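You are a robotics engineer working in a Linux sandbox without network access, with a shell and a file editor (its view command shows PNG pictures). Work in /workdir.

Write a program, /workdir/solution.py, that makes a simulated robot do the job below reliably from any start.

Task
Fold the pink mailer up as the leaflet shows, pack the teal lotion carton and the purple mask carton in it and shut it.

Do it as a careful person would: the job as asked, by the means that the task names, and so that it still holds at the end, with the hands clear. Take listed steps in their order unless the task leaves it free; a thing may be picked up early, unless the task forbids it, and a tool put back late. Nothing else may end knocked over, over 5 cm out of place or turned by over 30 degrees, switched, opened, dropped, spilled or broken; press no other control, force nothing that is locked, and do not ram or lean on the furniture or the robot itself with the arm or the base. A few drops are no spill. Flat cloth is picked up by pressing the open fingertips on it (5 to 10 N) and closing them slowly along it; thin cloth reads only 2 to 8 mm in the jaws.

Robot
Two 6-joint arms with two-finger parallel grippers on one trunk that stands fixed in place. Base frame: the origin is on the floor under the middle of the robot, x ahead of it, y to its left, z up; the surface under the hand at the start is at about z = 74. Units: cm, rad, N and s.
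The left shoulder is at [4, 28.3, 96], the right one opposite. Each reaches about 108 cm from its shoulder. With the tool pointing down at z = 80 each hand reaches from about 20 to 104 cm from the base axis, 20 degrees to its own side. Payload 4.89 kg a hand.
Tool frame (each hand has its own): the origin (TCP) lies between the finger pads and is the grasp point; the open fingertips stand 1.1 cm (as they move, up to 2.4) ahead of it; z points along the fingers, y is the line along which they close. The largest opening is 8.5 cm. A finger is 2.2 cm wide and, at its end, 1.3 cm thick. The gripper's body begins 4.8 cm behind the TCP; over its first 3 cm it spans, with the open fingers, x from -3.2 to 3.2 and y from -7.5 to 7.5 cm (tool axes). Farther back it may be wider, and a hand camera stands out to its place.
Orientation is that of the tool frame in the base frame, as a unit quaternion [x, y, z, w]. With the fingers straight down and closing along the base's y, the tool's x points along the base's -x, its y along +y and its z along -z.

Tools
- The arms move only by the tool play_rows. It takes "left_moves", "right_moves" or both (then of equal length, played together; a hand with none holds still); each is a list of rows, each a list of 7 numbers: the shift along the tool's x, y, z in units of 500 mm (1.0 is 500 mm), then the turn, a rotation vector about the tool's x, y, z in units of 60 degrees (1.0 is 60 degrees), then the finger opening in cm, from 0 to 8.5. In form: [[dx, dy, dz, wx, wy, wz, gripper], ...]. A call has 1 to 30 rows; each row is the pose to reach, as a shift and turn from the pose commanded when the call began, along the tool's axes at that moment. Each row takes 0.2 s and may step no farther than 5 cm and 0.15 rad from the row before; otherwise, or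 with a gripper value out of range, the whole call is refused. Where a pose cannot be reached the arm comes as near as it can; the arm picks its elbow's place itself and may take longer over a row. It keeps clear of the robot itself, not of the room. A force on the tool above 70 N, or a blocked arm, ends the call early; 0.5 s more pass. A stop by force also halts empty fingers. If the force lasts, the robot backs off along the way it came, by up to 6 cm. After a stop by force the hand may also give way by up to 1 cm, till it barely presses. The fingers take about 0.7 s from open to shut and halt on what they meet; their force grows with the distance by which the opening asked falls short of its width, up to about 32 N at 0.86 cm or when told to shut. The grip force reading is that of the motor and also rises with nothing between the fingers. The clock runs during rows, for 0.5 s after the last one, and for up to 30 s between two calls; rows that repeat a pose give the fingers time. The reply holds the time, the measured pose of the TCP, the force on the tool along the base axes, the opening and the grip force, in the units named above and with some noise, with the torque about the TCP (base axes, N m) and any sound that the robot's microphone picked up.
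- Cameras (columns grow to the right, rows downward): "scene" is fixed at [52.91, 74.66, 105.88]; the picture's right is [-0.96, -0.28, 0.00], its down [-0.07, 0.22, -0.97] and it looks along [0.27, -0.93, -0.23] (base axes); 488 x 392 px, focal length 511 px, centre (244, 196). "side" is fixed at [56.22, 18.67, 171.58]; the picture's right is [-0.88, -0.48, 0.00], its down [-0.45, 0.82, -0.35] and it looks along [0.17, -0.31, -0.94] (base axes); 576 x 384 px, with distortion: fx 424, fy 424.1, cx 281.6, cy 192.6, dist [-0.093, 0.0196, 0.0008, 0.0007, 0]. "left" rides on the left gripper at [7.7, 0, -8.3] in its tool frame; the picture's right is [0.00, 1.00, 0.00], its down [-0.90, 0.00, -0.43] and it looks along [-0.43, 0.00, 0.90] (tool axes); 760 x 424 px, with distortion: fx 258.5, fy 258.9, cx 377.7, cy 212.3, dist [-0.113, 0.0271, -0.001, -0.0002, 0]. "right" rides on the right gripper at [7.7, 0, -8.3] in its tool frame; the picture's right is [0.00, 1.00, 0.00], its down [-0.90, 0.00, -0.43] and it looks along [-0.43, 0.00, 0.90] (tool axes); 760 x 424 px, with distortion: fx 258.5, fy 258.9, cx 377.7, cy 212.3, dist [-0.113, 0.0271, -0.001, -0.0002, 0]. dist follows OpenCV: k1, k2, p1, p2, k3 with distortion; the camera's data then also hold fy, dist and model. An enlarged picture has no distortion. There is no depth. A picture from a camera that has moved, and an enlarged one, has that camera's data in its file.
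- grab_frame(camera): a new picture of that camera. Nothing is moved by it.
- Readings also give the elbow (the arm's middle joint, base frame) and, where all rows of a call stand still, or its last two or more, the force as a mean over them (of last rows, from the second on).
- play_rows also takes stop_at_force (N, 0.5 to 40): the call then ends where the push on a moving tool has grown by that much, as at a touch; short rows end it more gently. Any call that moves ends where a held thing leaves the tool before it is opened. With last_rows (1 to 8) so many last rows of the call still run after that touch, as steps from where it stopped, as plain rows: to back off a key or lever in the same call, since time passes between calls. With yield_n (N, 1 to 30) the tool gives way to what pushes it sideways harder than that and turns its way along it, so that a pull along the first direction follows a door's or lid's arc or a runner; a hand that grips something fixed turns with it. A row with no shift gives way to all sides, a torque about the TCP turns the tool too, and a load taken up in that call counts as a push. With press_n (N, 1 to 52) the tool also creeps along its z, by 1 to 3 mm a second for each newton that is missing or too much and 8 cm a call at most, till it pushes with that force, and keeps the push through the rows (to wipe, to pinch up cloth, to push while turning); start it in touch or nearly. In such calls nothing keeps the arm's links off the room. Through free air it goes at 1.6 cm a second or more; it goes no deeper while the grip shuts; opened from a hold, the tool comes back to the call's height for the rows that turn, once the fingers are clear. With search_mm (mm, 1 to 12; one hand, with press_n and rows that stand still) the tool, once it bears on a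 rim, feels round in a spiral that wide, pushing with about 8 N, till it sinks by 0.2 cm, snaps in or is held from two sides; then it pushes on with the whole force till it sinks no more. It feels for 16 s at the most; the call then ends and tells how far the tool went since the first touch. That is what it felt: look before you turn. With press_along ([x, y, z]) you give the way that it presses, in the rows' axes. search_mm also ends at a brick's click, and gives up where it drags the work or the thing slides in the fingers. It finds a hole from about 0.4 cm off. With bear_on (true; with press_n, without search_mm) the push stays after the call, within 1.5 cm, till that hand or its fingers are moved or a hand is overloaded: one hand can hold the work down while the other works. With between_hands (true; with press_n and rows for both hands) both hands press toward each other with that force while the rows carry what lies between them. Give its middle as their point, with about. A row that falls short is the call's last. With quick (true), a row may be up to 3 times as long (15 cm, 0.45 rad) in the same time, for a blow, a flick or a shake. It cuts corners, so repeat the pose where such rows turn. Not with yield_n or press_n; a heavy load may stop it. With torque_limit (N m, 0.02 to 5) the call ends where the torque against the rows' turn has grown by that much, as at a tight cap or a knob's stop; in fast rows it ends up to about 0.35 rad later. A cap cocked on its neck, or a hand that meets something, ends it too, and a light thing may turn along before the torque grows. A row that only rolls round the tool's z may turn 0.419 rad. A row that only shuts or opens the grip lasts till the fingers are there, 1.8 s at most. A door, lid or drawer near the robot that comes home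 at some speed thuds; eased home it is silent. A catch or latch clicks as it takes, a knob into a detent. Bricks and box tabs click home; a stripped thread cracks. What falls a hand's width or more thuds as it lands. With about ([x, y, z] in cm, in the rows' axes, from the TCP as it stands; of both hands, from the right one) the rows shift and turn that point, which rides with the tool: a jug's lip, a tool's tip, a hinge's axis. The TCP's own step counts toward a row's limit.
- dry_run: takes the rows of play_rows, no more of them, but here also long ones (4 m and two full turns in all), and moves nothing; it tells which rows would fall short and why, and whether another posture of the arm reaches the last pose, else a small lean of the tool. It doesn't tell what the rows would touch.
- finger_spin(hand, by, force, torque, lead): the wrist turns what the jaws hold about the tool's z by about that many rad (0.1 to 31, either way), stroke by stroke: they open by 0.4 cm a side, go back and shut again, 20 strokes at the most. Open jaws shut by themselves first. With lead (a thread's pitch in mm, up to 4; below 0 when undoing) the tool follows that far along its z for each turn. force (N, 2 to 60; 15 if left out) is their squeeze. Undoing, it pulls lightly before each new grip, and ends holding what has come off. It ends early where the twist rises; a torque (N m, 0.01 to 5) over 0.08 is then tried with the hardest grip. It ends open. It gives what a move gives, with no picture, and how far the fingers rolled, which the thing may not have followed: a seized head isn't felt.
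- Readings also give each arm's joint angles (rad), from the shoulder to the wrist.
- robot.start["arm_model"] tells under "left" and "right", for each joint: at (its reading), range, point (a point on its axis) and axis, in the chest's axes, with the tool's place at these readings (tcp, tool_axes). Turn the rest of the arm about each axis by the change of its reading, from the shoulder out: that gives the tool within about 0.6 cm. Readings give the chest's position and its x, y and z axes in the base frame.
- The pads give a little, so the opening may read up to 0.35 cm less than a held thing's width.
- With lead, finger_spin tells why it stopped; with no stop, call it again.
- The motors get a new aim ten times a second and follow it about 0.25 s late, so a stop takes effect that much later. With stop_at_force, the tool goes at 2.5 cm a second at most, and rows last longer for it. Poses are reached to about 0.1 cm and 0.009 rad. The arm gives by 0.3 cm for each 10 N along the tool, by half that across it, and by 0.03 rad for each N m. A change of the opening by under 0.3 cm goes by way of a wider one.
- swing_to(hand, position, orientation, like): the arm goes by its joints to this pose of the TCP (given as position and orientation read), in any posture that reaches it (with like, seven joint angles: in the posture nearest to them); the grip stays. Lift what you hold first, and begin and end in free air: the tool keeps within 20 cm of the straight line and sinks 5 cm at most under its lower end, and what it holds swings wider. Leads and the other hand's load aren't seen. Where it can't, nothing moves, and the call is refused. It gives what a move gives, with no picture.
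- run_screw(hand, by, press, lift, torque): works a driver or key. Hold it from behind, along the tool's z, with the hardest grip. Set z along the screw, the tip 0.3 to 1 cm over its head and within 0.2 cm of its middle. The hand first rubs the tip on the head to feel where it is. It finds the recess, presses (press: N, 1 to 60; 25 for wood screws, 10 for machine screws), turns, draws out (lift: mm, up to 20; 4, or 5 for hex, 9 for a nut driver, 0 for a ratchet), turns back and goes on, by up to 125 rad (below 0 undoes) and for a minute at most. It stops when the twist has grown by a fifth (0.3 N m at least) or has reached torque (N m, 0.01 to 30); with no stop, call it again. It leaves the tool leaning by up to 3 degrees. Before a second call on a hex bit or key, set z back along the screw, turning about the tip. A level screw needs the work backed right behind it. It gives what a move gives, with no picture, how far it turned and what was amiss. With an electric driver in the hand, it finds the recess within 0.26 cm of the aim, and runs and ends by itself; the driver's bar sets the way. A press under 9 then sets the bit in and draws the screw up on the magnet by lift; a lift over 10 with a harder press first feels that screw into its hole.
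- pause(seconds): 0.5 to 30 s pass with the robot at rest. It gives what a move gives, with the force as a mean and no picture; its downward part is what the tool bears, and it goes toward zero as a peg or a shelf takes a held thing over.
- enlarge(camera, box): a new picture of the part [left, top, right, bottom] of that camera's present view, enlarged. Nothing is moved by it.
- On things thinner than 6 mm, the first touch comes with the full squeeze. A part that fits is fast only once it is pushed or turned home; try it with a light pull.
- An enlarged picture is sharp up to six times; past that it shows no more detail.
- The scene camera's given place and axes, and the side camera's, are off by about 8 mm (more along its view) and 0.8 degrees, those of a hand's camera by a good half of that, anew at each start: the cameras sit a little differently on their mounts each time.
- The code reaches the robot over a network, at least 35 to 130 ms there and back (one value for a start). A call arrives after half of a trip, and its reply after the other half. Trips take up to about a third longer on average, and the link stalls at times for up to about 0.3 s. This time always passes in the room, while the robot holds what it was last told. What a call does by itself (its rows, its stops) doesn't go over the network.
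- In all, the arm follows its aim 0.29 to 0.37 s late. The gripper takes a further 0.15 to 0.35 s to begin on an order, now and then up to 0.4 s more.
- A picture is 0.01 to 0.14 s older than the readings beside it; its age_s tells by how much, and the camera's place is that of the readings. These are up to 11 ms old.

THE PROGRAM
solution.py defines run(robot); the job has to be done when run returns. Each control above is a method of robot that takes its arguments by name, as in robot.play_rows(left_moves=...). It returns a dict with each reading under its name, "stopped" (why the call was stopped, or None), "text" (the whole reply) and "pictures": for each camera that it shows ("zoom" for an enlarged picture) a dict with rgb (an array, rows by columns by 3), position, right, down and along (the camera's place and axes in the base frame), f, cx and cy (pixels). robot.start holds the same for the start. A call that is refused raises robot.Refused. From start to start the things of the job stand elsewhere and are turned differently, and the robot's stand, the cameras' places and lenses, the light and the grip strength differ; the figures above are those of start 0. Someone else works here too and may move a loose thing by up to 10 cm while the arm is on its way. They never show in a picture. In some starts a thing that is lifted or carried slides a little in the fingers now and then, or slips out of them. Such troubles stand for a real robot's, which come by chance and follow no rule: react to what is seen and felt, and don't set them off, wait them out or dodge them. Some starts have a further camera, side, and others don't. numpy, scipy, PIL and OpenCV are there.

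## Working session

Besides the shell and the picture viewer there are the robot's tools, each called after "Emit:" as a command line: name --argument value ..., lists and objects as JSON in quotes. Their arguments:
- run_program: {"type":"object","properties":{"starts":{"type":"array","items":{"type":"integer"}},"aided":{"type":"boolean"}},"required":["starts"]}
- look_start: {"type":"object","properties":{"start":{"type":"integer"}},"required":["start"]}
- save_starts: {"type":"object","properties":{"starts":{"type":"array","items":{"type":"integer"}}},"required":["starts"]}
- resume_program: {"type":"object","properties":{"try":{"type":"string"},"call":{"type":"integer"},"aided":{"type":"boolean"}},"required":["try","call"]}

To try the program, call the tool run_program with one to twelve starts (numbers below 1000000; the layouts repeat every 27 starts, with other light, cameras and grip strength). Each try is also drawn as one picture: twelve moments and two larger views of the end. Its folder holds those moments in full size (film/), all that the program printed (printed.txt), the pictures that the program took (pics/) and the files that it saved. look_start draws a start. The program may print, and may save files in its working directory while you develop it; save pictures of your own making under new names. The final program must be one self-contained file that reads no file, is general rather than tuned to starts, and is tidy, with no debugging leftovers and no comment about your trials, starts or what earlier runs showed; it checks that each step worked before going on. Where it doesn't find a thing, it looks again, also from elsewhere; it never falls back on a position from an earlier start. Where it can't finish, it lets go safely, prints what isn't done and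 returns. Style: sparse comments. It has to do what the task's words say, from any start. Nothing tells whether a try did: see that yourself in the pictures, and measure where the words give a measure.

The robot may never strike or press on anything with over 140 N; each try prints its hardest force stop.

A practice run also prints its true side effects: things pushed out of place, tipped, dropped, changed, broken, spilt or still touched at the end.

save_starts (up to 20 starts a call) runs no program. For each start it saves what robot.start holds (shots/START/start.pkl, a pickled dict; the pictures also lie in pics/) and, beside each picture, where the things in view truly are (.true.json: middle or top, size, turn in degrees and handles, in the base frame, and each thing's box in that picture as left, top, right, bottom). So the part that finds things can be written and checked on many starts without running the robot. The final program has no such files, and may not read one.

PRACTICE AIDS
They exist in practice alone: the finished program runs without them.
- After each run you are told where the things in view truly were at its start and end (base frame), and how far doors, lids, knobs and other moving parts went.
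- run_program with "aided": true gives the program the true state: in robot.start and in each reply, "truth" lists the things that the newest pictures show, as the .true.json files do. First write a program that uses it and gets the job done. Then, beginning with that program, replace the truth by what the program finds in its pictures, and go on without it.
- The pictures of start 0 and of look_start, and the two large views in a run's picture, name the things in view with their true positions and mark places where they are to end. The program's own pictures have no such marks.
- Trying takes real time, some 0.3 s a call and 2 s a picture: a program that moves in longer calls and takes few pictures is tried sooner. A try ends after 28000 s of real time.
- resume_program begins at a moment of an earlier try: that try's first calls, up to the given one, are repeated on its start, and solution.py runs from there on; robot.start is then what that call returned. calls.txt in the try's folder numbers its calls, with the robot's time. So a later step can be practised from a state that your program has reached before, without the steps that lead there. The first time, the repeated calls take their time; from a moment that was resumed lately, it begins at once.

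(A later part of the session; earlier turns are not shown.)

```bash
cd /workdir && ls && ls runs | tail -20 && wc -l dev/*.py && cat mk.sh mx.sh tl.sh wl.sh
```

```text
__pycache__
c1.py
c2.py
chk.py
ck2.py
clr.py
dev
geo.py
last.sh
lay.py
leaflets.pkl
lg.sh
m.png
m1.png
m1_1.png
m1_2.png
m2.png
mk.sh
mock.py
mont.py
mx.sh
o27.py
ortho.py
pics
reach.py
rel.py
runs
shots
solution.py
st.sh
start0
summ.py
t1.py
t10.py
t11.py
t12.py
t13.py
t14.py
t15.py
t2.py
t3.py
t4.py
t5.py
t6.py
t7.py
t8.py
t9.py
tb.py
tl.sh
v1.py
vt.py
wl.sh
054_start13
054_start14
054_start17
054_start18
054_start22
054_start23
054_start4
054_start6
055_start0
055_start13
055_start17
055_start18
055_start22
055_start4
056_start0
056_start13
056_start14
056_start17
056_start18
056_start4
     6 dev/aid.py
   221 dev/core.py
    74 dev/dbg.py
    27 dev/e1.py
    14 dev/e2.py
    39 dev/e3.py
    17 dev/e4.py
    37 dev/e5.py
    28 dev/e6.py
    41 dev/e7.py
    33 dev/e8.py
    26 dev/e9.py
  1359 dev/fallback_053.py
   885 dev/job.py
   755 dev/job_v44.py
   812 dev/job_v47.py
   818 dev/job_v53.py
    23 dev/kin.py
    76 dev/lib0.py
    12 dev/main.py
    18 dev/p1.py
    14 dev/s1.py
    10 dev/s2.py
   327 dev/see.py
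   320 dev/see_v53.py
   311 dev/steps.py
   311 dev/steps_old.py
     6 dev/x1.py
    14 dev/x2.py
    59 dev/x3.py
    56 dev/x4.py
    65 dev/x5.py
    47 dev/x6.py
    61 dev/x7.py
    82 dev/x8.py
  7004 total
#!/bin/bash
# mk.sh FIRST LAST [job.pkl] -> debug build ; mk.sh final
cd /workdir
if [ "$1" = final ]; then cat dev/core.py dev/see.py dev/job.py > solution.py; else
cat dev/core.py dev/see.py dev/job.py dev/dbg.py > solution.py
python3 - "$@" >> solution.py <<'P'
import sys,zlib
import os; a=sys.argv; print(f'FIRST,LAST,MAXCALLS={a[1]},{a[2]},{os.environ.get("N",900)}')
print('import zlib; RESUME=zlib.decompress(%r)'%zlib.compress(open(a[3],'rb').read()) if len(a)>3 else 'RESUME=None')
P
fi
python3 -m py_compile solution.py
#!/bin/bash
# mx.sh xK.py -> debug build of steps 0..1 with an experiment appended
cd /workdir; N=${N:-400} ./mk.sh 0 ${LAST:-1} && cat dev/$1 >> solution.py && python3 -m py_compile solution.py
#!/bin/bash
# tl.sh RUN starts... -> short experiment log
r=$1; shift; for s in "$@"; do echo == $s; grep -h "TIP\|LEAF\|NOTE\|STOP\|PRINT" /workdir/runs/${r}_start$s/log.txt | python3 -c "
import sys,os,numpy as np
for l in sys.stdin:
    l=' '.join(l.split())
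    if l.startswith('TIP'):
        p=l[4:].split(' | '); k=sorted(set(np.linspace(0,len(p)-1,int(os.environ.get('K',9))).astype(int))); print('  TIP',len(p),' | '.join(p[i] for i in k))
    elif 'STOP' in l: print('  ',' '.join(l.split()[:3]),l[l.index('STOP'):][:90])
    else: print(l[:120])
"; done
#!/bin/bash
# wl.sh run... -> relative poses and pulls
for r in "$@"; do echo "== $r"; python3 - /workdir/runs/$r <<'P'
import sys,re,os,numpy as np
m=None; pulls=[]; t=0; last=''; seq=[]
def nums(s): return [float(x) for x in re.findall(r'-?\d+\.?\d*',s)]
def flush():
    global pulls,seq
    if seq: print('  ',' '.join(seq)); seq=[]
    if pulls:
        n=int(os.environ.get('K',9)); k=sorted(set(np.linspace(0,len(pulls)-1,n).astype(int)))
        print('   PULL',len(pulls),' | '.join(pulls[i] for i in k)); pulls=[]
pos='?'
for l in open(sys.argv[1]+'/log.txt'):
    r=re.match(r'  SEE True n\d.*s \[(\S+) (\S+)\] (\S+)',l)
    if r: m=list(map(float,r.groups()))
    r=re.match(r'#(\d+) t(\d+) (\w+):',l)
    if r:
        t=int(r.group(2)); f=r.group(3)
        if f=='push_off':
            p=re.search(r' [lr]\[([^\]]*)\]',l); pos=f'{nums(p.group(1))[0]:.1f}' if p else pos
            F=[nums(x) for x in re.findall(r'F\[([^\]]*)\]',l)]; tr=re.search(r'\| \[([^\]]*)\]',l)
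            pulls.append(f"t{t} {pos} {F[0][0]:.0f}/{F[1][0]:.0f} m{nums(tr.group(1))[0] if tr else ''}")
        elif f!=last: seq.append(f'{f}@{t}#{r.group(1)}')
        last=f
        if 'STOP' in l and 'grown' not in l: seq.append('!'+l[l.index('STOP')+13:][:60].strip())
    if re.match(r'#\d+ dry',l) and 'every row' not in l and 'pull_free' in l: seq.append('x')
    r=re.match(r'  LEAF (\w+) \[(\S+)\] \[(\S+) (\S+)\] (\S+)\s+(.*)',l)
    if r and m:
        flush(); x,y,a=map(float,r.groups()[2:5]); c,s=np.cos(np.radians(a)),np.sin(np.radians(a)); dx,dy=m[0]-x,m[1]-y
        print(f't{t} {"" if r.group(1)=="True" else "UNSEEN "}L[{x:.0f} {y:.0f} {a:.0f}] M[{m[0]:.0f} {m[1]:.0f}] ryaw {(m[2]-a+180)%360-180:.0f} {r.group(6)}')
    if re.match(r'  (NOTE)|PRINT',l): flush(); print(re.sub(r' +',' ',l.rstrip())[:200])
flush()
P
done
```

```bash
cd /workdir && cat dev/core.py
```

```text
import re

import cv2
import numpy as np
from scipy.spatial.transform import Rotation as Rot

HANDS = ('left', 'right')
HAND = {-1: 'left', 1: 'right'}
UP = np.array([0., 0., 1.])
DOWN = np.diag([-1., 1., -1.])
SHUT, OPEN = 0., 8.5
CARD = .24


class Trouble(Exception):
    pass


def vec(*v):
    return np.array(v, float)


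def unit(v):
    return np.asarray(v, float) / np.linalg.norm(v)


def sin(deg):
    return np.sin(np.radians(deg))


def cos(deg):
    return np.cos(np.radians(deg))


def wrap(deg):
    return (deg + 180) % 360 - 180


def rotv(v):
    return cv2.Rodrigues(np.asarray(v, float))[0]


def rz(deg):
    return rotv([0, 0, np.radians(deg)])


def turn_between(a, b):
    return Rot.from_matrix(a.T @ b).as_rotvec()


def split(R):
    """Tool orientation as a lean vector and a roll from straight down."""
    axis = np.cross(UP, -R[:, 2])
    size = np.linalg.norm(axis)
    lean = axis / size * np.arctan2(size, -R[2, 2]) if size > 1e-9 else np.zeros(3)
    Z = rotv(-lean) @ R @ DOWN
    return np.r_[lean[:2], np.arctan2(Z[1, 0], Z[0, 0])]


def join(a):
    return rotv([a[0], a[1], 0]) @ rotv([0, 0, a[2]]) @ DOWN


def tip_length(grip):
    return np.sqrt(5.7 ** 2 - max(grip / 2 - .68, 0) ** 2) - 3.31


def tip(point, R, grip=SHUT):
    """Pose that puts the middle of the fingertips at the point."""
    return point - R[:, 2] * tip_length(grip), R, grip


def against(point, normal, R, grip=SHUT):
    """Pose in which the fingertips just touch the face with this outward normal."""
    x, y, z = np.abs(normal @ R)
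    return tip(point + normal * (1.1 * x + grip / 2 * y + max(.75 * y, 1.3 * y - .6 * z)), R, grip)


def shifted(pose, by):
    return pose[0] + by, pose[1], pose[2]


def backed(pose, by):
    return shifted(pose, -by * pose[1][:, 2])


def swung(pose, pivot, axis, deg):
    R = rotv(axis * np.radians(deg))
    return pivot + R @ (pose[0] - pivot), R @ pose[1], pose[2]


def as_row(start, pose):
    shift, turn = (pose[0] - start[0]) @ start[1] / 50, turn_between(start[1], pose[1]) / np.radians(60)
    return [float(v) for v in (*shift, *turn, np.clip(pose[2], SHUT, OPEN))]


class Place:
    """Frame on the table: x to the right (mirrored for side -1), y ahead, z up."""

    def __init__(self, origin, yaw=-90., side=1):
        self.origin, self.yaw, self.side = np.asarray(origin, float), yaw, side
        self.axes = rz(yaw) @ np.diag([side, 1., 1.])

    def on(self, side):
        return Place(self.origin, self.yaw, side)

    def at(self, *p):
        return self.origin + self.axes @ vec(*p)

    def dir(self, *v):
        return self.axes @ vec(*v)

    def local(self, p):
        return (np.asarray(p) - self.origin) @ self.axes

    def tool(self, toward=0., lean=0., roll=0.):
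        """Tool leaning toward an azimuth; at roll 0 its camera is on the near side, at 90 toward +x."""
        axis = np.cross(UP, self.dir(cos(toward), sin(toward), 0))
        return rotv(axis * np.radians(lean)) @ rz(self.yaw + 90 + self.side * roll) @ DOWN


class Arms:
    def __init__(self, robot):
        self.robot, self.last = robot, robot.start
        self.aim = {}
        for h in HANDS:
            grip = self.opening(h)
            self.aim[h] = (*self.pose(h), min(grip, OPEN) if grip > .45 else SHUT)

    def pose(self, h):
        return vec(*self.last[h + '_position']), Rot.from_quat(self.last[h + '_orientation']).as_matrix()

    def opening(self, h):
        return self.last[h + '_opening']

    def force(self, h):
        return vec(*self.last.get(h + '_mean force', self.last[h + '_ft_force']))

    def rows(self, ways, step, turn):
        now = {h: self.aim[h] for h in ways}
        rows = {h: [] for h in ways}
        for k in range(max(map(len, ways.values()))):
            goal = {h: w[min(k, len(w) - 1)] for h, w in ways.items()}
            ends = {h: (split(now[h][1]), split(goal[h][1])) for h in ways}
            n = max(max(np.linalg.norm(goal[h][0] - now[h][0]) / step, np.linalg.norm(b - a) * 1.15 / turn)
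                    for h, (a, b) in ends.items())
            n = max(1, int(np.ceil(n - 1e-6)))
            for h, (a, b) in ends.items():
                (p, _, g), (q, _, e) = now[h], goal[h]
                rows[h] += [(p + (q - p) * t, join(a + (b - a) * t), g + (e - g) * t) for t in np.arange(1, n + 1) / n]
            now = goal
        return rows

    def move(self, ways, step=3.5, turn=.14, settle=0, carrying=False, **options):
        """Play waypoints (position, orientation, opening) per hand; returns why it stopped, if it did."""
        rows = {h: r + r[-1:] * settle for h, r in self.rows(ways, step, turn).items()}
        while any(rows.values()):
            moves = {h + '_moves': [as_row(self.aim[h], pose) for pose in r[:30]] for h, r in rows.items()}
            self.last = reply = self.robot.play_rows(**moves, **options)
            stopped, played = reply['stopped'], max(map(len, moves.values()))
            if stopped:
                row = re.search(r'row (\d+)', stopped)
                played = min(played, int(row.group(1))) if row else played
            elif any('out of reach' in key for key in reply):
                stopped = 'out of reach'
            for h, r in rows.items():
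                goal = r[played - 1]
                self.aim[h] = (*self.pose(h), goal[2]) if stopped or 'press_n' in options else goal
            if stopped and (carrying or 'left the tool' not in stopped):
                return stopped
            if stopped:
                rows = self.rows({h: r[played - 1:] for h, r in rows.items()}, step * 1.01, turn * 1.01)
            else:
                rows = {h: r[played:] for h, r in rows.items()}

    def rest(self, ways, **options):
        """End in free air, where the measured pose is the commanded one; a press leaves the two apart."""
        self.run(ways, settle=2, **options)
        for h in ways:
            self.aim[h] = (*self.pose(h), self.aim[h][2])

    def run(self, ways, **options):
        stopped = self.move(ways, **options)
        if stopped:
            raise Trouble(f'a move was stopped: {stopped}')

    def go(self, h, *way, **options):
        self.run({h: way}, **options)

    def both(self, left, right, **options):
        self.run({'left': left, 'right': right}, **options)

    def touch(self, h, *way, newtons=3, step=.35):
        return bool(self.move({h: way}, step=step, stop_at_force=newtons))

    def ease(self, h, *way, short=0.):
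        """Move slowly through what should be free air, up to this distance from the end."""
        if self.touch(h, *way, newtons=5, step=1) and np.linalg.norm(self.aim[h][0] - way[-1][0]) > short:
            raise Trouble(f'the {h} hand met something unexpected')

    def reaches(self, h, *way):
        rows = self.rows({h: way}, 60, .8)[h]
        try:
            return 'every row is in reach' in self.robot.dry_run(**{h + '_moves': [as_row(self.aim[h], r) for r in rows]})['text']
        except self.robot.Refused:
            return False

    def grip(self, h, opening):
        self.go(h, (*self.aim[h][:2], opening), settle=1)
        return self.opening(h)

    def shift(self, h, by, **options):
        return self.go(h, shifted(self.aim[h], by), **options)

    def wait(self, seconds):
        self.last = self.robot.pause(seconds=seconds)

    def bear(self, h, newtons):
        """Press straight down and keep pressing."""
        along = [float(v) for v in -UP @ self.aim[h][1]]
        self.go(h, self.aim[h], settle=6, press_n=newtons, press_along=along, bear_on=True)
```

```bash
cd /workdir && sed -n 1,450p dev/job.py
```

```text
SURVEY = [((22, 62, 37), (-90, 10, 0)), ((22, 76, 34), (0, 0, 90)), ((22, 76, 34), (0, 0, -90))]
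SECOND_SURVEY = [((36, 60, 40), (-90, 15, 0)), ((13, 64, 41), (-90, 15, 0)), ((34, 72, 37), (0, 0, 90))]
PRESS_POINTS = [(18.5, 0), (-18.5, 0), (12, 0), (-12, 0), (0, -8.5), (6, -8.5), (-6, -8.5), (0, 23.5),
                (5, 18.5), (-5, 18.5), (0, 13), (6, 8), (-6, 8), (6, 0), (-6, 0)]
MIDDLE = (0, 4.5, 0)
FREE = {'x': 9, 'y': 9, 'yaw': 20}
ROLLED = {'outer': 90, 'top': 84, 'inner': 96, 'front ear': 90, 'back ear': 90}
LIDS = [{'lid': a, 'flap': b} for a, b in ((90, 88), (0, 45), (30, 50), (58, 65), (0, 0), (25, 0), (55, 0))]


def flap_crease(lid):
    return vec(5.3 - 9.96 * sin(lid), 6.22 + 9.96 * cos(lid))


def within_reach(side, p):
    return np.hypot(p[0] - 4, p[1] + 28.3 * side) < 91


def on_side(side, angles):
    return {f'{HAND[side]} {part}': angle for part, angle in angles.items()}


def looseness(state):
    """How far each entry of the mailer's state may be from what is expected."""
    spread = dict(FREE)
    for wall in ('front', 'back'):
        if state.get(wall):
            spread[wall] = 8
            spread.update({f'{h} {wall} ear': 12 for h in HANDS if not state.get(h + ' outer')})
    if state.get('back'):
        spread.update({part: 12 if abs(state.get(part, 0)) > 20 else 2 for part in ('lid', 'flap', 'left wing', 'right wing')})
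    spread.update({h + ' outer': 4 for h in HANDS if state.get(h + ' outer')})
    return spread


def near(a, b, distance, angle):
    return np.linalg.norm((a.origin - b.origin)[:2]) < distance and abs(wrap(a.yaw - b.yaw)) < angle


class Job:
    def __init__(self, robot):
        self.robot, self.arms = robot, Arms(robot)
        self.cameras = {h: Camera() for h in HANDS}
        self.top, self.cartons = 74., {}
        self.spot = self.mailer = self.leaflet = self.taken = None

    # Looking

    def look(self, *hands):
        return [View(self.robot.grab_frame(camera=h)['pictures'][h], self.cameras[h]) for h in hands or HANDS]

    def tour(self, stops):
        views, floor = [], Place([0, 0, self.top])
        for point, lean in stops:
            self.arms.both(*([tip(floor.on(side).at(*point), floor.on(side).tool(*lean))] for side in HAND), step=4.5, settle=2)
            views += self.look()
        return views

    def survey(self):
        """Find the blank, calibrate both hand cameras on its outline, then find the rest."""
        anywhere = {'x': 78, 'y': 0, 'z': self.top, 'yaw': 0}
        for stops in (SURVEY, SECOND_SURVEY, SURVEY):
            views = self.tour(stops)
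            for camera in self.cameras.values():
                camera.mount = np.zeros(6)
            guess = search(MAILER, views, anywhere, np.arange(52, 102, 2.5), np.arange(-40, 41, 2.5), np.arange(0, 360, 10))
            self.mailer, quality = fit(MAILER, views, guess, FREE, calibrate=True)
            self.edge = table_edge(views, self.top)
            if quality > .65 and self.edge:
                break
        else:
            raise Trouble('the flat mailer or the table edge is not found')
        self.see_leaflet(views)
        self.home = self.leaflet
        known = Plan.cover(MAILER, self.mailer)
        for carton in (TEAL, PURPLE):
            self.cartons[carton] = anywhere
            self.find_carton(carton, views)
            known |= Plan.cover(carton, self.cartons[carton])
        self.clutter = Plan.clutter(views, self.top, known) & (Plan.x > self.edge + 1)
        blocked = Plan.y[self.clutter & (Plan.x < self.edge + 28) & (Plan.distance(known) > 4)]
        right, left = blocked[blocked < -15].max(initial=-75), blocked[blocked > 15].min(initial=75)
        centre = np.clip(0, right + 41, left - 41) if left - right > 82 else (left + right) / 2
        self.spot = Place([self.edge + 7.6, centre, self.top], -90)
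        self.reversed = Place([max(self.edge + 12.5, 72.5), centre, self.top], 90)

    def see_leaflet(self, views):
        guess = self.leaflet or {'x': self.edge + 43, 'y': 0, 'z': self.top, 'yaw': -90}
        xs, ys = (np.arange(-r, r + 1, 1.5) for r in ((12, 12) if self.leaflet else (19.5, 42)))
        guess = search(LEAFLET, views, guess, guess['x'] + xs, guess['y'] + ys, np.arange(-135, -44, 5))
        found, quality = fit(LEAFLET, views, guess, FREE)
        if quality > .5:
            self.leaflet = found
        return quality > .5

    def see_carton(self, carton, views, radius):
        state = self.cartons[carton]
        for wide in (False, True):
            if wide:
                xs, ys = (np.arange(max(state[k] - radius, a), min(state[k] + radius, b), 1.5) for k, a, b in (('x', 50, 112), ('y', -62, 62)))
                state = search(carton, views, state, xs, ys, np.arange(0, 180, 15))
            found, quality = fit(carton, views, state, FREE, reaches=(9, 6, 4, 3, 3))
            if quality > .45 and agreement(carton, views, found) > 9:
                self.cartons[carton] = found
                return True
        return False

    def find_carton(self, carton, views):
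        if not (self.see_carton(carton, views, 70) or any(self.see_carton(carton, self.tour(s), 70) for s in (SECOND_SURVEY, SURVEY))):
            raise Trouble(f'the {carton.name} is not found')

    def see_mailer(self, views, options=({},), radius=14):
        """Fit each set of crease angles and keep the one that the pictures bear out, the first if in doubt."""
        for wide in (False, True):
            fits = []
            for option in options:
                guess = {**self.mailer, **option}
                if wide:
                    steps = np.arange(-radius, radius + 1, 2.)
                    guess = search(MAILER, views, guess, guess['x'] + steps, guess['y'] + steps, guess['yaw'] + np.arange(-48, 49, 6))
                state, quality = fit(MAILER, views, guess, looseness(guess))
                fits.append((agreement(MAILER, views, state) + 4 * (not fits), quality, state))
            _, quality, state = max(fits, key=lambda f: f[0])
            if quality > .55:
                self.mailer = state
                return True
        return False

    def locate(self, *options):
        """Stand by and find the mailer; from elsewhere if that fails."""
        self.stand_by()
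        self.views = self.look()
        if not self.see_mailer(self.views, options or ({},)):
            self.views = self.tour(SECOND_SURVEY)
            self.stand_by()
            if not self.see_mailer(self.views, options or ({},), 24):
                raise Trouble('the mailer is not found in the shape expected')
        return place_of(self.mailer)

    def confirm(self, *hands):
        """The mailer's place once it is held; it must not have been moved since the last look."""
        before = place_of(self.mailer)
        if not self.see_mailer(self.look(*hands)):
            return before
        if not near(before, place_of(self.mailer), 1.6, 6):
            raise Trouble('the mailer has moved')
        return place_of(self.mailer)

    def glance(self, side, *options):
        """Look with one hand while the other holds on."""
        self.stand_by(side)
        if not self.see_mailer(self.look(HAND[side]), options):
            raise Trouble('the mailer is not seen')

    # Common moves

    def stand_by(self, *sides):
        frames = [self.spot.on(side) for side in sides or HAND]
        self.arms.rest({HAND[f.side]: [tip(f.at(25, -8, 22), f.tool(-20, 25))] for f in frames})

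    def retreat(self):
        """Put back what was taken, let go and back both hands out along their fingers, then up."""
        arms = self.arms
        if self.taken and arms.opening(self.taken[0]) > 2.5:
            hand, pose = self.taken
            rise = max(self.top + 11 - arms.aim[hand][0][2], 0)
            arms.move({hand: [shifted(arms.aim[hand], rise * UP), shifted(pose, 10 * UP), shifted(pose, 1.5 * UP)]}, step=2)
            arms.touch(hand, pose)
        self.taken = None
        for hand in sorted(HANDS, key=lambda h: -arms.aim[h][0][2]):
            p, R = arms.pose(hand)
            arms.aim[hand] = p, R, arms.aim[hand][2]
            if .1 < arms.opening(hand) < 6:
                arms.move({hand: [(p, R, max(arms.opening(hand) + 1, 2.5))]}, settle=2)
            out = backed(arms.aim[hand], 7)
            arms.move({hand: [out, shifted(out, UP * np.clip(self.top + 26 - out[0][2], 0, 16))]}, step=2)

    def persist(self, what, step, done, tries=3):
        for _ in range(tries):
            try:
                step()
            except Trouble as trouble:
                print(f'{what}: {trouble}')
                self.retreat()
            if done():
                return
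        raise Trouble(f'could not {what}')

    # Cartons

    def grasps(self, carton, state, leans):
        for lean in leans:
            for yaw in sorted((wrap(state['yaw']), wrap(state['yaw'] + 180)), key=abs):
                for side in sorted(HAND, key=lambda s: s * state['y']):
                    if abs(yaw) < 125:
                        yield HAND[side], yaw, lean

    def grasp_pose(self, carton, state, yaw, lean):
        frame = place_of({**state, 'yaw': yaw - 90})
        return tip(frame.at(0, -max(lean - 15, 0) / 8, .35 + 1.1 * sin(lean)), frame.tool(-90, lean), carton.width)

    def choose_grasp(self, carton, state, leans):
        for hand, yaw, lean in self.grasps(carton, state, leans):
            pose = self.grasp_pose(carton, state, yaw, lean)
            if self.arms.reaches(hand, shifted(pose, 9 * UP), pose):
                return hand, yaw, lean

    def pick(self, carton, leans):
        """Take the carton across its width; gives the hand and the tool's lean."""
        arms, wide = self.arms, min(carton.width + 3, OPEN)
        state = self.cartons[carton]
        grasp = self.choose_grasp(carton, state, leans)
        if not grasp:
            raise Trouble(f'the {carton.name} is out of reach')
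        hand, yaw, lean = grasp
        pose = (*self.grasp_pose(carton, state, yaw, lean)[:2], wide)
        arms.go(hand, shifted(pose, UP * 20 - 5 * vec(1, 0, 0)), shifted(pose, 9 * UP), settle=2)
        self.see_carton(carton, self.look(hand), 14)
        now = self.cartons[carton]
        yaw += (now['yaw'] - yaw + 90) % 180 - 90
        if np.hypot(now['x'] - state['x'], now['y'] - state['y']) > 2 or abs(yaw - grasp[1]) > 15:
            raise Trouble(f'the {carton.name} has moved')
        pose = (*self.grasp_pose(carton, now, yaw, lean)[:2], wide)
        arms.go(hand, shifted(pose, 3 * UP), step=2.5)
        arms.ease(hand, pose)
        if abs(arms.grip(hand, carton.width - 1) - carton.width) > .55:
            arms.grip(hand, wide)
            raise Trouble(f'the {carton.name} is not in the fingers')
        self.taken = hand, arms.aim[hand]
        arms.shift(hand, 3.5 * UP, step=1.5, carrying=True)
        return hand, lean

    def work_zone(self):
        """Table cells over which the blank and the fingers will pass."""
        x, y = Plan.x - self.edge, Plan.y - self.spot.origin[1]
        zone = (np.abs(y) < 36) & (x < 12) | (np.hypot(x - 9.5, y) < 24.5)
        blank = place_of(self.mailer)
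        for _ in range(8):
            way = self.plan_stroke(blank, self.reversed)[0]
            for blank in way:
                zone |= Plan.cover(MAILER, state_of(blank))
            if near(blank, self.reversed, 1, 2):
                break
        return zone

    def park(self, carton, zone):
        arms, state = self.arms, self.cartons[carton]
        room = np.minimum(Plan.distance(zone) - 1.5, Plan.distance(self.clutter) - 5.5)
        if self.leaflet:
            x, y = Plan.local(place_of(self.leaflet))
            room = np.minimum(room, np.maximum(np.abs(x) - LEAFLET.width / 2, -y) - 10)
        for other in set(self.cartons) - {carton}:
            room = np.minimum(room, Plan.distance(Plan.cover(other, self.cartons[other])) - 4)
        spots = [{**state, 'x': self.edge + x, 'y': y, 'yaw': 0} for x in range(12, 27, 2) for y in range(-58, 59, 2)]
        spots.sort(key=lambda s: np.hypot(s['x'] - state['x'], s['y'] - state['y']) - 30 * min(room[Plan.cover(carton, s)].min(), 0))
        hand, lean = self.pick(carton, (carton.lean, 20, 30))
        spot = next((s for s in spots[:12] if arms.reaches(hand, self.grasp_pose(carton, s, 0, min(lean, carton.lean)))), spots[0])
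        pose = (*self.grasp_pose(carton, spot, 0, lean)[:2], arms.aim[hand][2])
        arms.go(hand, shifted(pose, 3.5 * UP), shifted(pose, 1.5 * UP), step=2.5, carrying=True)
        arms.touch(hand, pose)
        self.cartons[carton], self.taken = spot, None
        arms.grip(hand, carton.width + 2)
        arms.shift(hand, 14 * UP)

    def clear_way(self, swept=None):
        """Move aside each carton in the swept cells; without them, each that is in the way or too far off for packing."""
        for carton in self.cartons:
            def clear():
                state = self.cartons[carton]
                if swept is not None:
                    return not swept[Plan.cover(carton, state)].any()
                return (Plan.distance(self.work_zone())[Plan.cover(carton, state)].min() > .5
                        and self.choose_grasp(carton, state, [carton.lean]))

            def move():
                self.park(carton, self.work_zone() | (False if swept is None else swept))

            def moved():
                self.locate()
                self.see_leaflet(self.views)
                self.find_carton(carton, self.views)
                return clear()

            if not clear():
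                self.persist(f'move the {carton.name} aside', move, moved, 4)

    def put_in(self, carton):
        """The teal carton goes on the floor against the back wall, the purple one across it."""
        arms = self.arms
        hand, _ = self.pick(carton, [carton.lean])
        side, grip = -1 if hand == 'left' else 1, arms.aim[hand][2]
        y, z, lean, roll = (.4, .78, 10, 0) if carton is TEAL else (-.5, 4.1, 20, 90)

        def at(frame, x, y, z):
            return (*tip(frame.at(x, y, z), frame.tool(-90, lean, roll), carton.width)[:2], grip)

        frame = place_of(self.mailer).on(side)
        arms.go(hand, at(frame, 23, -1, 4.5), at(frame, 17, -1, 8.3), step=2.5, settle=2, carrying=True)
        self.see_mailer(self.look(HAND[-side]))
        frame = place_of(self.mailer).on(side)
        arms.go(hand, at(frame, 17, -1, 8.3), at(frame, 0, -1, 8.3), at(frame, 0, y, 7.8), step=2, carrying=True)
        arms.touch(hand, at(frame, 0, y, z), step=.6)
        if arms.pose(hand)[0][2] > at(frame, 0, y, z + .9)[0][2]:
            raise Trouble(f'the {carton.name} does not go in')
        self.taken = None
        arms.grip(hand, carton.width + 1)
        arms.go(hand, backed(arms.aim[hand], 2), backed(arms.aim[hand], 12), step=2)

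    def is_inside(self, carton, box):
        frame = box.on(-1 if box.origin[1] > 0 else 1)
        hand = HAND[frame.side]
        self.arms.go(hand, tip(frame.at(2, 1, 26), frame.tool(-90, 10)), settle=2)
        view, = self.look(hand)
        self.stand_by(frame.side)
        x, y = np.meshgrid(np.arange(-7.75, 8, .5), np.arange(-4.75, 5, .5))
        opening = box.origin + np.dstack([x, y, 0 * x + 6.2]) @ box.axes.T
        return sample(view.colours[carton.colour][0], view.project(opening)).sum() / 4 > 6

    def pack(self, carton):
        def packed():
            if self.is_inside(carton, self.locate()):
                return True
            self.find_carton(carton, self.views)

        self.see_carton(carton, self.views, 14)
        self.persist(f'pack the {carton.name}', lambda: self.put_in(carton), packed, 4)
        del self.cartons[carton]

    # Freeing the blank from the leaflet's stand

    def catch(self, beyond=-.5):
        """Where along the stand the blank reaches under it, and how deep."""
        if self.leaflet:
            x, y, _ = place_of(self.leaflet).local(MAILER.rim(self.mailer)).T
            under = (np.abs(x) < LEAFLET.width / 2) & (y > beyond)
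            if under.any():
                return np.average(x[under], weights=y[under] + .6), y[under].max()

    def level_tool(self, side):
        return self.spot.on(side).tool(-22, 84, -22)

    def pinch_points(self, side):
        """Points that level jaws can take from this side, in line with the catch; nearest first."""
        firm = Plan.grid[Plan.distance(~Plan.cover(MAILER, self.mailer)) > 2]
        points = np.c_[firm, np.full(len(firm), self.top + CARD / 2)]
        x, y, _ = place_of(self.leaflet).local(points).T
        points = points[np.abs(x - self.catch()[0]) < -.6 * y]
        across, _, along = np.moveaxis((MAILER.rim(self.mailer) - points[:, None]) @ self.level_tool(side), -1, 0)
        points = points[~((across > -3.5) & (along < -3.4 - .75 * np.minimum(np.abs(across), 3.5))).any(1)]
        return points[np.argsort(points[:, 0])]

    def draw_range(self, points):
        """Least and most draw with which each point overhangs the table and is not too near the trunk."""
        return points[:, 0] - self.edge + 2.3, points[:, 0] - np.sqrt(np.maximum(50 ** 2 - points[:, 1] ** 2, 0))

    def draw_needed(self, side):
        least, most = self.draw_range(self.pinch_points(side))
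        if not len(least):
            return np.inf
        to_reach = self.leaflet['x'] + self.catch()[1] - 94
        if ((least < 0) & (most > 0)).any() and (to_reach < 2.5 or most.max() < 2.5):
            return 0.
        return min(max(least.min() + 2.5, to_reach), most.max() - .3)

    def draw_out(self, side):
        """Slide the blank, and the stand with it, until it overhangs the table."""
        x, y = Plan.local(place_of(self.leaflet))
        both = Plan.cover(MAILER, self.mailer) | (np.abs(x) < LEAFLET.width / 2) & (y > 0) & (y < LEAFLET.depth)
        self.clear_way(cv2.dilate(both.astype(np.uint8), np.ones((1, 1 + 2 * int(abs(self.draw_needed(side))))), anchor=(0, 0)) > 0)
        blank = place_of(self.mailer)
        if self.catch() and np.isfinite(self.draw_needed(side)):
            self.slide(Place(blank.origin - vec(self.draw_needed(side), 0, 0), blank.yaw), exact=False)
            self.leaflet = {**self.leaflet, 'x': self.leaflet['x'] + self.mailer['x'] - blank.origin[0]}

    def on_board(self, leaflet, along, R, grip=SHUT):
        """Pose with the fingertips against the foot of the leaflet's board."""
        board, slope = place_of(leaflet), LEAFLET.slope
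        point = board.at(along, 2 * cos(slope), .4 + 2 * sin(slope))
        return against(point, board.dir(0, -sin(slope), cos(slope)), R, grip)

    def push_off(self, hand, pusher, way, distance):
        """Keep up a steady pull between the hands; the card creeps out, at times very slowly."""
        arms = self.arms
        wanted, start = min(.85 * arms.last[hand + '_grasp_force'], 30), arms.pose(pusher)[0]
        farthest, since, slack = 0., arms.last['time'], 0
        while arms.opening(hand) > .1 and farthest < distance and slack < 3 and arms.last['time'] < since + 120:
            pull = max(arms.force(hand) @ way, np.linalg.norm(arms.force(pusher)) - 20)
            slack = slack + 1 if pull < 3 and farthest > 3.5 else 0
            if abs(wanted - pull) < 1.5:
                arms.wait(12)
            elif arms.move({pusher: [shifted(arms.aim[pusher], way * np.clip(.03 * (wanted - pull), -.5, .8))]}, settle=2):
                break
            gone = (arms.pose(pusher)[0] - start) @ way
            if gone > farthest + .2:
                farthest, since = gone, arms.last['time']

    def pull_free(self):
        """One hand pinches the blank where it overhangs, the other pushes the stand off it."""
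        arms, catch_y = self.arms, place_of(self.leaflet).at(self.catch()[0], 0, 0)[1]
        side = min(HAND, key=lambda s: self.draw_needed(s) - np.clip(.5 * s * catch_y, -4, 4))
        hand, pusher, R = HAND[side], HAND[-side], self.level_tool(side)
        if self.draw_needed(side):
            self.draw_out(side)
        if not self.catch() or not len(self.pinch_points(side)):
            return
        point = self.pinch_points(side)[0]
        waiting = backed(tip(vec(self.edge - 3, point[1], self.top + 7), R, 5), 9)
        watching = tip(place_of(self.leaflet).at(0, -18, 24) * [1, 0, 1] + [0, catch_y + 8 * side, 0], self.spot.on(-side).tool(-50, 25), OPEN)
        arms.run({hand: [shifted(waiting, 5 * UP), waiting], pusher: [watching]}, step=4.5, settle=2)
        views = self.look(pusher)
        if not (self.see_mailer(views) and self.see_leaflet(views) and self.catch()):
            return
        points, (along, depth) = self.pinch_points(side), self.catch()
        for point in points[self.draw_range(points)[0] < 0][::-2][:8]:
            pinch = (*tip(point + R[:, 2], R)[:2], 5)
            if arms.reaches(hand, backed(pinch, 4), pinch):
                break
        else:
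            return
        board = place_of(self.leaflet)
        push = self.on_board(self.leaflet, np.clip(along, -15, 15), board.tool(-90, 35), OPEN)
        way = unit((board.at(along, 0, 0) - point) * [1, 1, 0])
        arms.run({hand: [shifted(backed(pinch, 6), 2 * UP), backed(pinch, 3.5)],
                  pusher: [shifted(push, 6 * UP - 5 * way), shifted(push, -2.5 * way)]})
        arms.ease(hand, pinch, short=1.5)
        self.pinch(hand)
        self.push_off(hand, pusher, way, 2.5 + depth + 4)
        arms.go(pusher, *[shifted(arms.aim[pusher], v) for v in (-2 * way, -4 * way, 12 * UP - 8 * way)], step=2)
        self.let_go(hand, 5, 6)
        arms.shift(hand, 14 * UP)

    def put_leaflet_back(self):
        arms, home = self.arms, {**self.home, 'x': self.home['x'] - 1}
        now, goal = ({HAND[side]: self.on_board(state, 12 * side, self.spot.on(side).tool(-60, 42)) for side in HAND} for state in (self.leaflet, home))
        arms.run({h: [shifted(pose, vec(-5, 0, 10)), shifted(pose, vec(-2, 0, 0))] for h, pose in now.items()})
        arms.move({h: [now[h], pose] for h, pose in goal.items()}, step=.7, stop_at_force=15)
        arms.run({h: [backed(arms.aim[h], 12)] for h in HANDS})

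    def free_blank(self):
        def look():
            self.locate()
            return self.see_leaflet(self.views) or self.see_leaflet(self.tour(SURVEY[:1]))

        if not self.catch():
            return
        try:
            self.persist('free the blank from the leaflet', self.pull_free, lambda: look() and not self.catch(), 8)
        finally:
```

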